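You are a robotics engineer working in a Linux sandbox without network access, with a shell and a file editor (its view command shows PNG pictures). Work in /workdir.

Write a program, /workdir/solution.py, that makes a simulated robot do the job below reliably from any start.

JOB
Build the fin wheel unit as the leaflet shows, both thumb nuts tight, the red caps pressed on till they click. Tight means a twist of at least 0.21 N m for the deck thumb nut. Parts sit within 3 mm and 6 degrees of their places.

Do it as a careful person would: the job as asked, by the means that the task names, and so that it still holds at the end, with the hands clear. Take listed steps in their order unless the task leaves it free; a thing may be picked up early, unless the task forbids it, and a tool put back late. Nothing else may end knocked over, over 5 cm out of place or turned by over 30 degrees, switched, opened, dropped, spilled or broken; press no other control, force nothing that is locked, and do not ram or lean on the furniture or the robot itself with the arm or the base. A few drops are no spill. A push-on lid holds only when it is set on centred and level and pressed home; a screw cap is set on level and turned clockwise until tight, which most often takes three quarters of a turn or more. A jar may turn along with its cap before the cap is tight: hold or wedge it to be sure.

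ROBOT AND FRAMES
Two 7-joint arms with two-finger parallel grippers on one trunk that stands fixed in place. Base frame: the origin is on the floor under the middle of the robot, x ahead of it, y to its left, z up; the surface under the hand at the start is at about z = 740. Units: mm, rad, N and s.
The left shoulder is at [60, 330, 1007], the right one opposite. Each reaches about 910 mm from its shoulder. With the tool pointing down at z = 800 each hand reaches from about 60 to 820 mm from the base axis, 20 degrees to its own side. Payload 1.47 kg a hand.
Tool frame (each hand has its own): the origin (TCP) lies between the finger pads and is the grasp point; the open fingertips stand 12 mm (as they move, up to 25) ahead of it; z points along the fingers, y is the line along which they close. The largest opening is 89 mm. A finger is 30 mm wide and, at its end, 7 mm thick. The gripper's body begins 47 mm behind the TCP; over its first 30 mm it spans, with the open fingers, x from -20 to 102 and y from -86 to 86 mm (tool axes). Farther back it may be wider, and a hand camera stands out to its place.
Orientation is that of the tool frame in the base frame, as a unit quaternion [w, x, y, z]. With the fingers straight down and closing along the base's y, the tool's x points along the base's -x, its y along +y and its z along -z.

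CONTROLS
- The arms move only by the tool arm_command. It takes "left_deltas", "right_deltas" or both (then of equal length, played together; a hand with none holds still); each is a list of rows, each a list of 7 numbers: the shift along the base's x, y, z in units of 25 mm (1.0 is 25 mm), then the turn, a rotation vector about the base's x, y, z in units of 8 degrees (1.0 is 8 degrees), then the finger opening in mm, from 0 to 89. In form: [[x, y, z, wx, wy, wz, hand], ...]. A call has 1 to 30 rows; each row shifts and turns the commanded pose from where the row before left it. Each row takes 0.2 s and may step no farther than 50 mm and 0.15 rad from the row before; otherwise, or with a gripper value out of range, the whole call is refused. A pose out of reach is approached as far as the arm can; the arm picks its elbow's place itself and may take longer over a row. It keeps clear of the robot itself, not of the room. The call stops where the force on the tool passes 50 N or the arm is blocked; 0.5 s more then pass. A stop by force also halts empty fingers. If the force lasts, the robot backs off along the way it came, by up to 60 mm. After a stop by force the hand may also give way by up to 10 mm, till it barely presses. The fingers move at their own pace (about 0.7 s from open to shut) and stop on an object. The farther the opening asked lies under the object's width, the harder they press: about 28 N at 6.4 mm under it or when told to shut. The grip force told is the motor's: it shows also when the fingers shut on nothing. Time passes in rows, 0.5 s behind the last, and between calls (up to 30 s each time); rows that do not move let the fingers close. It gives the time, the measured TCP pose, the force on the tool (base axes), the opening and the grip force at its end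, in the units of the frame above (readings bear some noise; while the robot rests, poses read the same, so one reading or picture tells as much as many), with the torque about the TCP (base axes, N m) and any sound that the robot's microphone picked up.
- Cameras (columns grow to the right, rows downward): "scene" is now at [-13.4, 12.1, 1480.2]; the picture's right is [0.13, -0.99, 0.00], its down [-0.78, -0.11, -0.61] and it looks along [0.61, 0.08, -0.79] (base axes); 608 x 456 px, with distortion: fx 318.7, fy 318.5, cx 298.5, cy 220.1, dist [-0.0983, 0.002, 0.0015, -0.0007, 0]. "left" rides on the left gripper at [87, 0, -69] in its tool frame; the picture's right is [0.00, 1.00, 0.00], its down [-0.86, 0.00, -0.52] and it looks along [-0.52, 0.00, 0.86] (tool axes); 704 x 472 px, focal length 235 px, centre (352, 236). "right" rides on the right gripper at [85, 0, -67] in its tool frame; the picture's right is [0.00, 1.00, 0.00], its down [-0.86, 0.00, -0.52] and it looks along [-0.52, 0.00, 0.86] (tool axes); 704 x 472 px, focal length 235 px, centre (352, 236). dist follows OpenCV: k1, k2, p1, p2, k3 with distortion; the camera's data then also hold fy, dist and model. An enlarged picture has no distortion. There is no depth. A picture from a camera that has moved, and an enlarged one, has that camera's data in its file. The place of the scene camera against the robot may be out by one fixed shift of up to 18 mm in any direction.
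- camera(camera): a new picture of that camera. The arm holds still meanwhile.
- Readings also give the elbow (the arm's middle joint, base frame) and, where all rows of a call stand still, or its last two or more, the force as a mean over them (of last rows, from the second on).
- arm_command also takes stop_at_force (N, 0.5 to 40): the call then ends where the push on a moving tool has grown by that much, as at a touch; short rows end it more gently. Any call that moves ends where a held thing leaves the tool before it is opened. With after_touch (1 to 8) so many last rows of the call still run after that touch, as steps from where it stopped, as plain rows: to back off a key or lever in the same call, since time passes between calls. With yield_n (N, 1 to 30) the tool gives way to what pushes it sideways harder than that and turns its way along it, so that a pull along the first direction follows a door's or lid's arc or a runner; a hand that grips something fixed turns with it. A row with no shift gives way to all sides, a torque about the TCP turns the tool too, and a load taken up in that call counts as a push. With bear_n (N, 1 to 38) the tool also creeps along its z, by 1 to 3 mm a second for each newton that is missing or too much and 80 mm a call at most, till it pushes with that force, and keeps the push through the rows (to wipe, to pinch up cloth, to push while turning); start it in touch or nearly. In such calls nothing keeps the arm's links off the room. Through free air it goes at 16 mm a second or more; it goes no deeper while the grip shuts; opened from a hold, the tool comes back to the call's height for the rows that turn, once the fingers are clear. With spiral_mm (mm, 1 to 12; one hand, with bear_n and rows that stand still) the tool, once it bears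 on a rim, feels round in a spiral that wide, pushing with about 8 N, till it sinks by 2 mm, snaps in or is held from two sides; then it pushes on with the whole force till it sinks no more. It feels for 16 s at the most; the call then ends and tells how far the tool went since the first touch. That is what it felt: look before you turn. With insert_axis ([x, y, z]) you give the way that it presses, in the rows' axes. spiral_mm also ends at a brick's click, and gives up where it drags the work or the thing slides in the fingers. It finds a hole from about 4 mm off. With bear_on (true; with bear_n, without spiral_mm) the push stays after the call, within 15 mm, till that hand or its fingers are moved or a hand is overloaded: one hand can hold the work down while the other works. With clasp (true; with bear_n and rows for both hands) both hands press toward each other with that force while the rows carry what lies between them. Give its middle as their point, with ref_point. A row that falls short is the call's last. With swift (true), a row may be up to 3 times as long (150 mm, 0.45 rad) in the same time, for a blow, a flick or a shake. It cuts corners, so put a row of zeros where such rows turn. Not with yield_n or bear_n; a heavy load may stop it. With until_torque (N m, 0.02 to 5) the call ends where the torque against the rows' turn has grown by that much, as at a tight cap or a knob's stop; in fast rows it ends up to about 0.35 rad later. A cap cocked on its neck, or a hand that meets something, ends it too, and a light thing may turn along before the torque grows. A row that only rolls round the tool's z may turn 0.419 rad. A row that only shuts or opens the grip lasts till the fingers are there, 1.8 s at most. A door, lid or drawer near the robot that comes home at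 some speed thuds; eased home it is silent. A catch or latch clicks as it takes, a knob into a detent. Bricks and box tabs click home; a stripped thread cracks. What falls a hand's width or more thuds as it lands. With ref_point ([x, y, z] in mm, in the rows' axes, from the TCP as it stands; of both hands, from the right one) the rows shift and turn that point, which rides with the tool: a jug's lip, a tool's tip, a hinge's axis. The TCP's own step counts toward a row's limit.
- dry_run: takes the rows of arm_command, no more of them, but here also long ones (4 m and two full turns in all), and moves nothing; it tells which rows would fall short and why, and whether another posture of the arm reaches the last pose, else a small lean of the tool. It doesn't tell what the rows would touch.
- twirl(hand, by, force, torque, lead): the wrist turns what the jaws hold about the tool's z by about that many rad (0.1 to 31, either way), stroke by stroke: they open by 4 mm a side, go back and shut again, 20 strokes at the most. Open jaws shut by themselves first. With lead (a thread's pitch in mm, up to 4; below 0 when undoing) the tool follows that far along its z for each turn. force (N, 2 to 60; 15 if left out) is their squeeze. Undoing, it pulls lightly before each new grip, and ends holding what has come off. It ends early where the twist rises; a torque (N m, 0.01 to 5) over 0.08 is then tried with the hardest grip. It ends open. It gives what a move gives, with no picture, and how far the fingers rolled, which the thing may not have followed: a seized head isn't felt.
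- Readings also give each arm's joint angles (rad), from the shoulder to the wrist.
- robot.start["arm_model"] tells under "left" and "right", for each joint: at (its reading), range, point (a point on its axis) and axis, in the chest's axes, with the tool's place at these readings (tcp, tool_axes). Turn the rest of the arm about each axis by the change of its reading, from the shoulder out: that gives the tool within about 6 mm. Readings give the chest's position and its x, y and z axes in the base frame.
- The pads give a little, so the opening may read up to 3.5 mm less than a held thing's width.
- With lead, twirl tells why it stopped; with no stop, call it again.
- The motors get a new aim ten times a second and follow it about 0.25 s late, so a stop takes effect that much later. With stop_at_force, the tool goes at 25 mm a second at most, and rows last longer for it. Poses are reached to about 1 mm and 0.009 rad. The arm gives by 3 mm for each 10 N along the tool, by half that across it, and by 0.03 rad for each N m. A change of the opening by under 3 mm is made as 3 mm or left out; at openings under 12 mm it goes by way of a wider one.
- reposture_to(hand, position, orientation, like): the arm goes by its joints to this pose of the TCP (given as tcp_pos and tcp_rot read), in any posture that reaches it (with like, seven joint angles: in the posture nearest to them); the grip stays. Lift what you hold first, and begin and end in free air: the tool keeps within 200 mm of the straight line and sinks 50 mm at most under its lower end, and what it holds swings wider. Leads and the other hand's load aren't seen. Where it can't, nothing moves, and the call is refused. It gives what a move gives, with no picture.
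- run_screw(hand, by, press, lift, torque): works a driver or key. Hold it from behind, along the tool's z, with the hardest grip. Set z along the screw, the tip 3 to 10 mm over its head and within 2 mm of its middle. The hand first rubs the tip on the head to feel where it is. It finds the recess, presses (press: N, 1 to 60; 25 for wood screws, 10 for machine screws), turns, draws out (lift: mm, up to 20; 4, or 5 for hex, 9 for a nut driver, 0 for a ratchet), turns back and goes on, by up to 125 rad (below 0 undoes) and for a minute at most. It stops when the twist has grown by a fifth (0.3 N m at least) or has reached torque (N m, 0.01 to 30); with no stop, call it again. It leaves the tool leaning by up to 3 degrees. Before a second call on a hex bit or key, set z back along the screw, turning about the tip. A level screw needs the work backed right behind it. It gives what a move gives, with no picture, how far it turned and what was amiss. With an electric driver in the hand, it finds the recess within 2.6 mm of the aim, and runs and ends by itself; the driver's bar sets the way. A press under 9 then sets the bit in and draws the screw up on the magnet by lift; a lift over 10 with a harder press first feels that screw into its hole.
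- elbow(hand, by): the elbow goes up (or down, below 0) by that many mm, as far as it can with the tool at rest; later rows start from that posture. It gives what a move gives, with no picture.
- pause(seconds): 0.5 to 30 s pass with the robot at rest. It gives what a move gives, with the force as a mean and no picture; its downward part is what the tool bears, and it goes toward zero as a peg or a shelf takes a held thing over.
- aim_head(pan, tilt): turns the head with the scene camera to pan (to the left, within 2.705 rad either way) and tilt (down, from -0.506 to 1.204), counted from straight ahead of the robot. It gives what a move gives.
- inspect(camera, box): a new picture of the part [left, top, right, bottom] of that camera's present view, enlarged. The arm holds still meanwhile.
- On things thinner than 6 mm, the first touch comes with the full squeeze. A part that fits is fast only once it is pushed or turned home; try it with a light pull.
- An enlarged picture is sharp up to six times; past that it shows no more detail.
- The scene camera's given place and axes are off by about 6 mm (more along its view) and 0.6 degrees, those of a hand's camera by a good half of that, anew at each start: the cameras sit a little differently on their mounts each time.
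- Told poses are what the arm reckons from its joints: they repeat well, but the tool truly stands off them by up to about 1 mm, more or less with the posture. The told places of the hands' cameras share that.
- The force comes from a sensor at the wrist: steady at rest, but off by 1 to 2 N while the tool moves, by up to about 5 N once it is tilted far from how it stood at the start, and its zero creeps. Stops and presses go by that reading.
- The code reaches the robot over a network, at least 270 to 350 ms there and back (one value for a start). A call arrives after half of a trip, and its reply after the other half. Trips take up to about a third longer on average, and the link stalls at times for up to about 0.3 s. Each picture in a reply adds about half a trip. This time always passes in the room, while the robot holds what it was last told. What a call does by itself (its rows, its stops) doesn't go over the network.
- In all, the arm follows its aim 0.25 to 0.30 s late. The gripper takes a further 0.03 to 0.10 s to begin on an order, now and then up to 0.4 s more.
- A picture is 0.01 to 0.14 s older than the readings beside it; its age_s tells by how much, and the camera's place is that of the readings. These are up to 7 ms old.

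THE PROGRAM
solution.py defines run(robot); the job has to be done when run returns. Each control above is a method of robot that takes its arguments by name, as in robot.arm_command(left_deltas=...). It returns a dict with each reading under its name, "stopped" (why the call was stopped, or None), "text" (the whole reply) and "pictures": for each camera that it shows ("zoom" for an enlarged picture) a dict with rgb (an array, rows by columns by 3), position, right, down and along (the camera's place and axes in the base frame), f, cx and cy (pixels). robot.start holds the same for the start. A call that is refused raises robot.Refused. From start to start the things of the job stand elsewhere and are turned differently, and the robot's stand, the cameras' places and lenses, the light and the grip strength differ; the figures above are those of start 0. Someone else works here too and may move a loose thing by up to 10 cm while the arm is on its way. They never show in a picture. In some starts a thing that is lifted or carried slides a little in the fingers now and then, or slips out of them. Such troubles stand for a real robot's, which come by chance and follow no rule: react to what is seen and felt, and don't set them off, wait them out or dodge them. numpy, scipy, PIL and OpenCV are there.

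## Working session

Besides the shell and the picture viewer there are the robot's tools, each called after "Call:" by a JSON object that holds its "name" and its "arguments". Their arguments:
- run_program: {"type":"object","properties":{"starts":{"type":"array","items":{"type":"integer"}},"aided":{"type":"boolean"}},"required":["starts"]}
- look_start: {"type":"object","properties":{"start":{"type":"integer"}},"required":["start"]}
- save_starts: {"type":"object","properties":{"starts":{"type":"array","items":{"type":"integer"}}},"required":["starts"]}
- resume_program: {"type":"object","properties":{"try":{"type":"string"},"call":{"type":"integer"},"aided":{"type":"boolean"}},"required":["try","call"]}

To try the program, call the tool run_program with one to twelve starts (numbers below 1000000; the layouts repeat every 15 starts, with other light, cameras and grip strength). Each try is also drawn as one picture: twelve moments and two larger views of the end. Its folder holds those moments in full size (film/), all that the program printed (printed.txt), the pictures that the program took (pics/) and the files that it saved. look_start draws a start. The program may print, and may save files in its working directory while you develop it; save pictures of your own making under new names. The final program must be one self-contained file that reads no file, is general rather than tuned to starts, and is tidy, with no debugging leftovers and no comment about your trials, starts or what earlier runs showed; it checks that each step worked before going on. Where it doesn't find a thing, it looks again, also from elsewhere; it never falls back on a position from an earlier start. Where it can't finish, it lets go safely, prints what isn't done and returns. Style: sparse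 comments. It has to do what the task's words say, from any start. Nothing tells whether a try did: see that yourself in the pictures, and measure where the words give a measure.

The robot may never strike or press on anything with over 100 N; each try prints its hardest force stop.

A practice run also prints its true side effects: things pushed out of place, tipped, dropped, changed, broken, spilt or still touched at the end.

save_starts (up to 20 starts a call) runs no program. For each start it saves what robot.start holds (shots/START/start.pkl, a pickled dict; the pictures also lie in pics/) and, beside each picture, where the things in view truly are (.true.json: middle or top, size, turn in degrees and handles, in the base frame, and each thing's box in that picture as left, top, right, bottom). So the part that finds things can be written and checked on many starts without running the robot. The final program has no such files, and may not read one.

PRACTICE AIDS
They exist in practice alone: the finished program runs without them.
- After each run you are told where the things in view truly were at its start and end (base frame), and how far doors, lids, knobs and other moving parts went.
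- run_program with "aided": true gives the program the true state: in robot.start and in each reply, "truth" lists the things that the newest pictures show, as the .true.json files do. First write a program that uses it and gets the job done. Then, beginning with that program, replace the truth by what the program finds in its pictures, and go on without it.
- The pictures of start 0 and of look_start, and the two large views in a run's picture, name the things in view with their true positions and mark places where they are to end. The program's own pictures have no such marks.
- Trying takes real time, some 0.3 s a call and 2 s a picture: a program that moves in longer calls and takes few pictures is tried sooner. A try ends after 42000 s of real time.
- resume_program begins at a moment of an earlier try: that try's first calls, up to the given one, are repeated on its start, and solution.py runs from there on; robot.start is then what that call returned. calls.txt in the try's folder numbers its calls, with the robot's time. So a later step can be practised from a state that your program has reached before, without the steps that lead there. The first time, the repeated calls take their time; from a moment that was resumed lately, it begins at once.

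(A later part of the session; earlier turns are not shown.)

View /workdir/dev/o2.png

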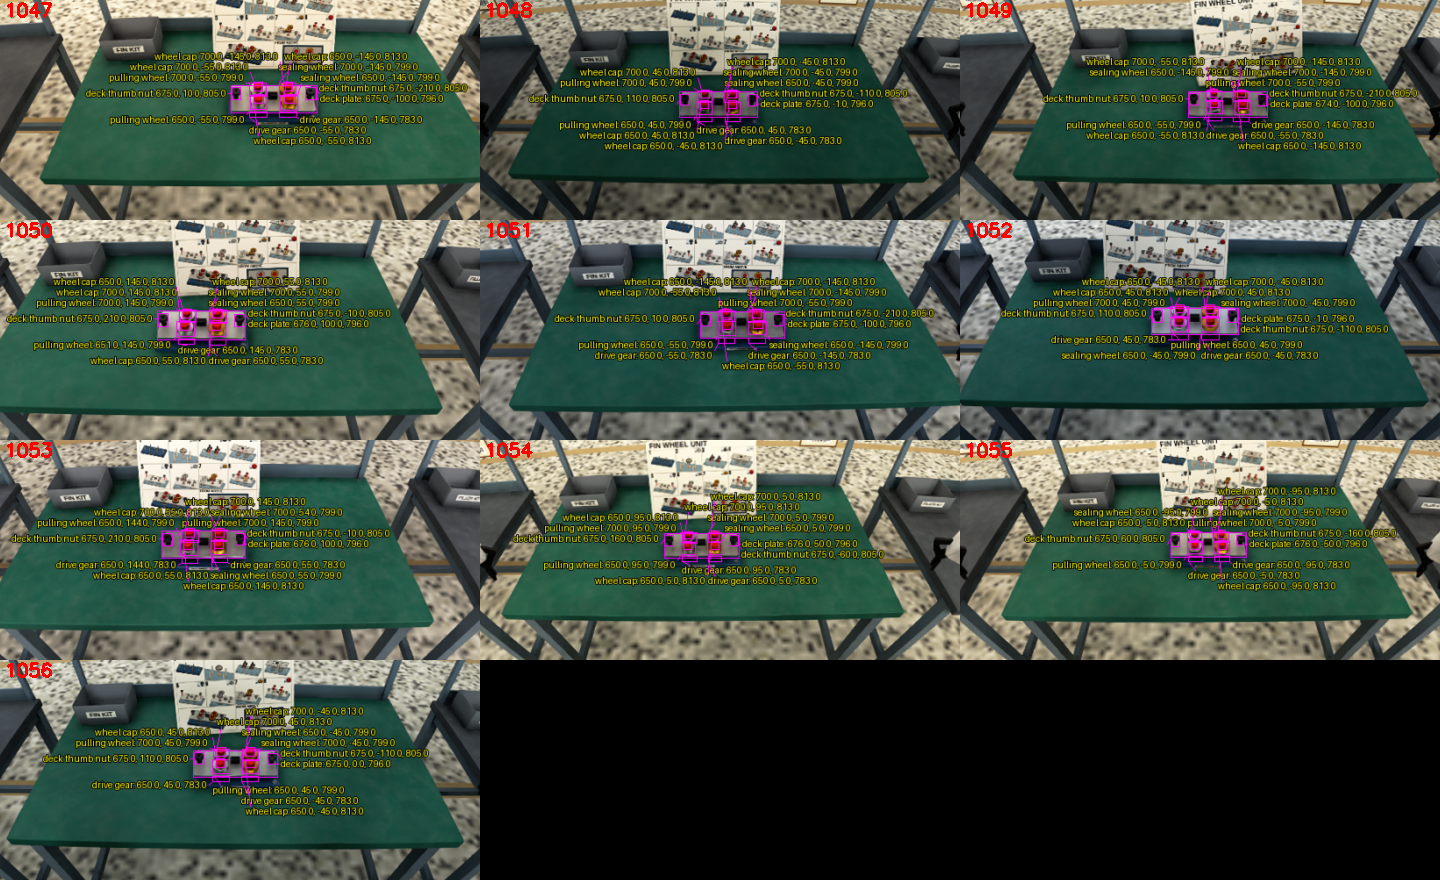

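```bash
cd /workdir && cmp solution.py final_052.py && echo same && python3 -m py_compile solution.py && wc -l solution.py && ls -d */ | head -50 && ls -dt tries/* 2>/dev/null | head -15
```

```text
same
1747 solution.py
__pycache__/
dev/
pics/
runs/
shots/
src/
src_017/
src_027/
src_037/
src_046/
src_050/
src_052/
start0/
```

```bash
cd /workdir && ls -dt runs/* | head -14; d=$(ls -d runs/*1051* | tail -1); echo $d; ls $d; ls $d/film; ls $d/pics | grep png | wc -l; cat $d/printed.txt | head -60; sed -n 165,225p $d/calls.txt
```

```text
runs/052_start1048
runs/052_start1052
runs/052_start1055
runs/052_start1049
runs/052_start1047
runs/052_start1051
runs/052_start1056
runs/052_start1050
runs/052_start1053
runs/052_start1054
runs/051_start5
runs/051_start2
runs/051_start4
runs/051_start0
runs/052_start1051
calls.txt
film
film.png
pics
printed.txt
solution.py
00_0s.png
01_38s.png
02_80s.png
03_116s.png
04_171s.png
05_233s.png
06_360s.png
07_656s.png
08_935s.png
09_1094s.png
10_1276s.png
11_1463s.png
110
Looking again: the drive gear slipped out
The nut took a twist of 0.30 N m.
The nut took a twist of 0.31 N m.
Looking again: the wheel cap slipped out
The fin wheel unit is built.
165 319.7 s arm_command
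166 320.7 s arm_command
167 324.2 s arm_command
168 325.4 s arm_command
169 325.7 s inspect
170 327.4 s arm_command
171 332.7 s arm_command
172 334.0 s arm_command
173 335.6 s arm_command
174 335.9 s inspect
175 337.4 s arm_command
176 341.6 s arm_command
177 341.9 s inspect
178 343.2 s arm_command
179 346.8 s arm_command
180 347.1 s inspect
181 348.4 s arm_command
182 351.1 s arm_command
183 352.3 s arm_command
184 354.6 s arm_command
185 358.2 s arm_command
186 359.4 s arm_command
187 359.7 s inspect
188 362.0 s arm_command
189 364.4 s arm_command
190 366.9 s arm_command
191 369.3 s arm_command
192 371.8 s arm_command
193 373.3 s arm_command
194 436.4 s twirl
195 497.1 s twirl
196 559.5 s twirl
197 562.9 s arm_command
198 564.4 s arm_command
199 567.2 s arm_command
200 570.1 s arm_command
201 573.0 s arm_command
202 575.8 s arm_command
203 578.7 s arm_command
204 581.6 s arm_command
205 584.4 s arm_command
206 587.3 s arm_command
207 590.1 s arm_command
208 591.4 s arm_command
209 594.7 s arm_command
210 596.0 s arm_command
211 598.8 s arm_command
212 601.7 s arm_command
213 604.5 s arm_command
214 607.4 s arm_command
215 610.3 s arm_command
216 613.1 s arm_command
217 616.0 s arm_command
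218 618.9 s arm_command
219 622.5 s arm_command
220 624.6 s arm_command
221 628.1 s arm_command
222 629.4 s arm_command
223 632.2 s arm_command
224 635.1 s arm_command
225 637.9 s arm_command
```

```bash
cd /workdir && ls runs/052_start1051/pics | grep png | tr '\n' ' '; echo; ls runs/052_start1052/pics | grep png | tr '\n' ' '; echo; cat runs/052_start1052/printed.txt; echo; cat runs/052_start1048/printed.txt
```

```text
000_left.png 000_right.png 000_scene.png 011_scene.png 012_zoom.png 013_zoom.png 014_zoom.png 017_zoom.png 019_zoom.png 022_zoom.png 024_zoom.png 028_zoom.png 031_zoom.png 033_zoom.png 036_zoom.png 041_scene.png 042_zoom.png 043_zoom.png 044_zoom.png 047_zoom.png 051_zoom.png 060_zoom.png 066_zoom.png 070_zoom.png 074_zoom.png 083_zoom.png 090_zoom.png 094_zoom.png 097_zoom.png 107_scene.png 108_zoom.png 109_zoom.png 110_zoom.png 113_zoom.png 117_zoom.png 119_zoom.png 121_zoom.png 124_zoom.png 127_zoom.png 135_zoom.png 142_zoom.png 147_zoom.png 150_zoom.png 158_zoom.png 165_zoom.png 168_zoom.png 171_zoom.png 179_zoom.png 186_zoom.png 190_zoom.png 193_zoom.png 202_zoom.png 207_zoom.png 211_zoom.png 214_zoom.png 221_zoom.png 287_zoom.png 292_zoom.png 295_zoom.png 302_zoom.png 308_zoom.png 312_zoom.png 319_zoom.png 384_zoom.png 387_zoom.png 389_zoom.png 392_zoom.png 399_zoom.png 406_zoom.png 410_zoom.png 413_zoom.png 416_zoom.png 423_zoom.png 428_zoom.png 430_zoom.png 432_zoom.png 435_zoom.png 443_zoom.png 450_zoom.png 453_zoom.png 455_zoom.png 458_zoom.png 464_zoom.png 469_zoom.png 472_zoom.png 476_zoom.png 483_zoom.png 498_zoom.png 501_zoom.png 504_zoom.png 512_zoom.png 526_zoom.png 530_zoom.png 533_zoom.png 543_scene.png 544_zoom.png 545_zoom.png 546_zoom.png 548_zoom.png 550_zoom.png 553_zoom.png 556_zoom.png 558_zoom.png 561_zoom.png 567_zoom.png 581_zoom.png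 586_zoom.png 589_zoom.png 596_zoom.png 610_zoom.png 
000_left.png 000_right.png 000_scene.png 011_scene.png 012_zoom.png 013_zoom.png 014_zoom.png 017_zoom.png 019_zoom.png 022_zoom.png 024_zoom.png 030_zoom.png 033_zoom.png 035_zoom.png 038_zoom.png 043_scene.png 044_zoom.png 045_zoom.png 046_zoom.png 049_zoom.png 053_zoom.png 063_zoom.png 070_zoom.png 074_zoom.png 078_zoom.png 087_zoom.png 095_zoom.png 100_zoom.png 104_zoom.png 115_scene.png 116_zoom.png 117_zoom.png 118_zoom.png 121_zoom.png 126_zoom.png 129_zoom.png 133_zoom.png 138_zoom.png 141_zoom.png 150_zoom.png 158_zoom.png 164_zoom.png 167_zoom.png 175_zoom.png 184_zoom.png 189_zoom.png 192_zoom.png 200_zoom.png 206_zoom.png 210_zoom.png 214_zoom.png 227_zoom.png 233_zoom.png 236_zoom.png 240_zoom.png 247_zoom.png 338_zoom.png 342_zoom.png 345_zoom.png 352_zoom.png 437_zoom.png 440_zoom.png 442_zoom.png 446_zoom.png 453_zoom.png 460_zoom.png 463_zoom.png 466_zoom.png 469_zoom.png 476_zoom.png 481_zoom.png 483_zoom.png 485_zoom.png 489_zoom.png 496_zoom.png 501_zoom.png 504_zoom.png 506_zoom.png 509_zoom.png 515_zoom.png 522_zoom.png 525_zoom.png 528_zoom.png 536_zoom.png 550_zoom.png 553_zoom.png 556_zoom.png 563_zoom.png 578_zoom.png 583_zoom.png 586_zoom.png 593_zoom.png 606_zoom.png 609_zoom.png 612_zoom.png 619_zoom.png 633_zoom.png 
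Looking again: the drive gear slipped out
The nut took a twist of 0.24 N m.
The nut took a twist of 0.26 N m.
The fin wheel unit is built.

Looking again: the drive gear is not where it was seen
The nut took a twist of 0.22 N m.
Looking again: no thumb nut is in sight
The nut took a twist of 0.29 N m.
Looking again: the pulling wheel is not where it was seen
Looking again: the pulling wheel is not where it was seen
Looking again: the pulling wheel is not where it was seen
The fin wheel unit is built.
```

```bash
cd /workdir && cat > dev/gear_sheet.py <<'E'
from PIL import Image, ImageDraw
sets={'1051':[158,165,168,171,179,186,190,193],'1052':[175,184,189,192,200,206,210,214]}
W,H=470,330
im=Image.new('RGB',(W*4,H*4))
k=0
for s,ns in sets.items():
    for n in ns:
        p=Image.open(f'runs/052_start{s}/pics/{n:03d}_zoom.png').convert('RGB')
        p.thumbnail((W,H))
        ImageDraw.Draw(p).text((4,4),f'{s} #{n}',fill=(255,255,0))
        im.paste(p,((k%4)*W,(k//4)*H));k+=1
im.save('dev/gear_sheet.png')
E
python3 dev/gear_sheet.py
```

```text
(no output)
```

View /workdir/dev/gear_sheet.png

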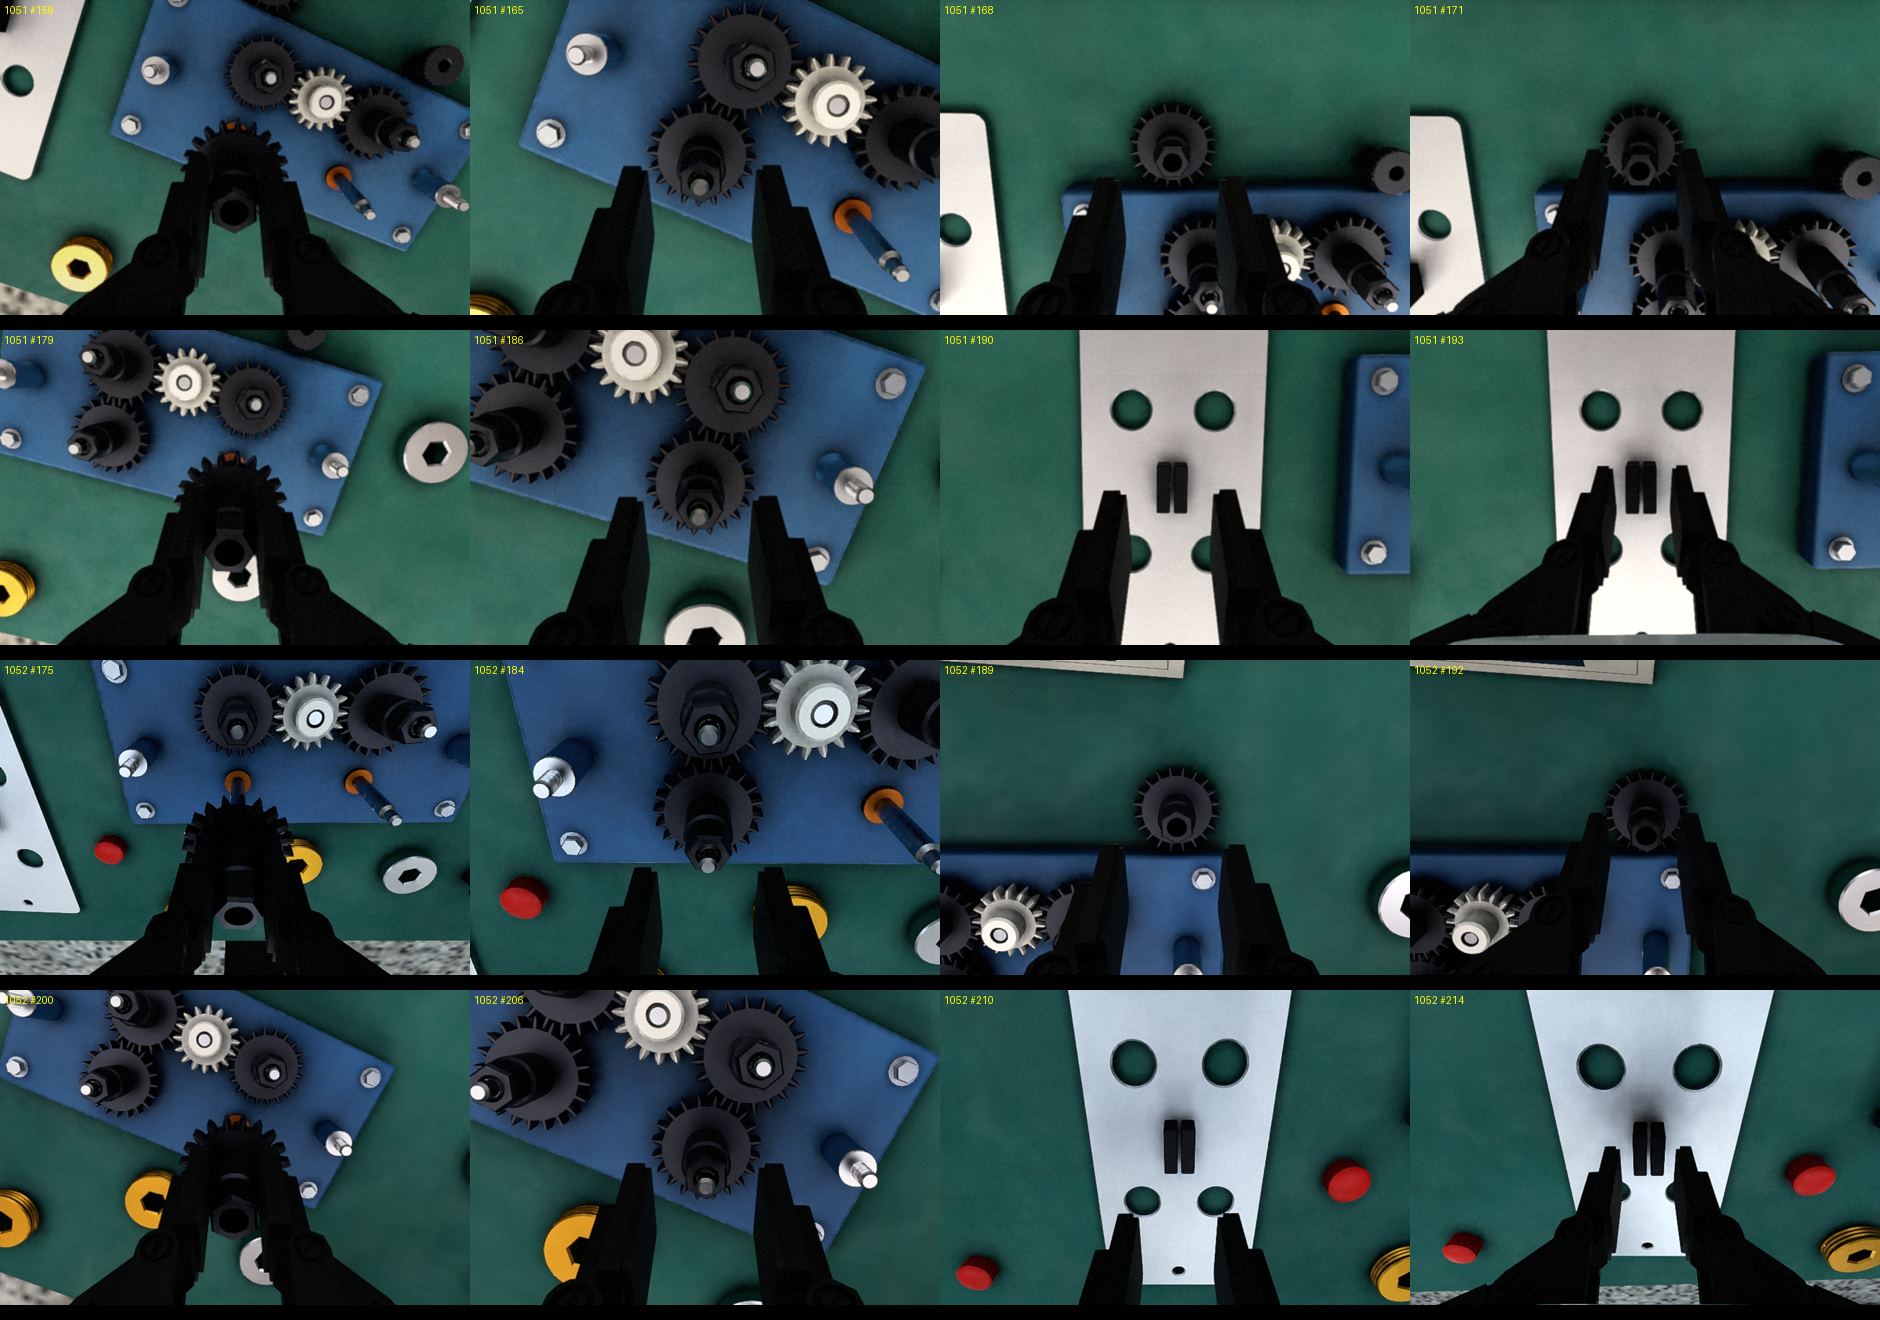

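```bash
cd /workdir && for d in runs/052_start*; do echo "== $d $(cmp -s $d/solution.py solution.py && echo same)"; cat $d/printed.txt; done
```

```text
== runs/052_start1047 same
The nut took a twist of 0.31 N m.
The nut took a twist of 0.31 N m.
The fin wheel unit is built.
== runs/052_start1048 same
Looking again: the drive gear is not where it was seen
The nut took a twist of 0.22 N m.
Looking again: no thumb nut is in sight
The nut took a twist of 0.29 N m.
Looking again: the pulling wheel is not where it was seen
Looking again: the pulling wheel is not where it was seen
Looking again: the pulling wheel is not where it was seen
The fin wheel unit is built.
== runs/052_start1049 same
The nut took a twist of 0.27 N m.
The nut took a twist of 0.24 N m.
The fin wheel unit is built.
== runs/052_start1050 same
Looking again: the thumb nut slipped out
The nut took a twist of 0.31 N m.
The nut took a twist of 0.31 N m.
The fin wheel unit is built.
== runs/052_start1051 same
Looking again: the drive gear slipped out
The nut took a twist of 0.30 N m.
The nut took a twist of 0.31 N m.
Looking again: the wheel cap slipped out
The fin wheel unit is built.
== runs/052_start1052 same
Looking again: the drive gear slipped out
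The nut took a twist of 0.24 N m.
The nut took a twist of 0.26 N m.
The fin wheel unit is built.
== runs/052_start1053 same
The nut took a twist of 0.29 N m.
The nut took a twist of 0.31 N m.
The fin wheel unit is built.
== runs/052_start1054 same
Looking again: the thumb nut is not where it was seen
The nut took a twist of 0.32 N m.
The nut took a twist of 0.31 N m.
The fin wheel unit is built.
== runs/052_start1055 same
Looking again: the thumb nut slipped out
Looking again: the right arm falls short
The nut took a twist of 0.26 N m.
The nut took a twist of 0.31 N m.
Looking again: the pulling wheel is not where it was seen
The fin wheel unit is built.
== runs/052_start1056 same
The nut took a twist of 0.31 N m.
Looking again: the thumb nut is not where it was seen
The nut took a twist of 0.31 N m.
The fin wheel unit is built.
```

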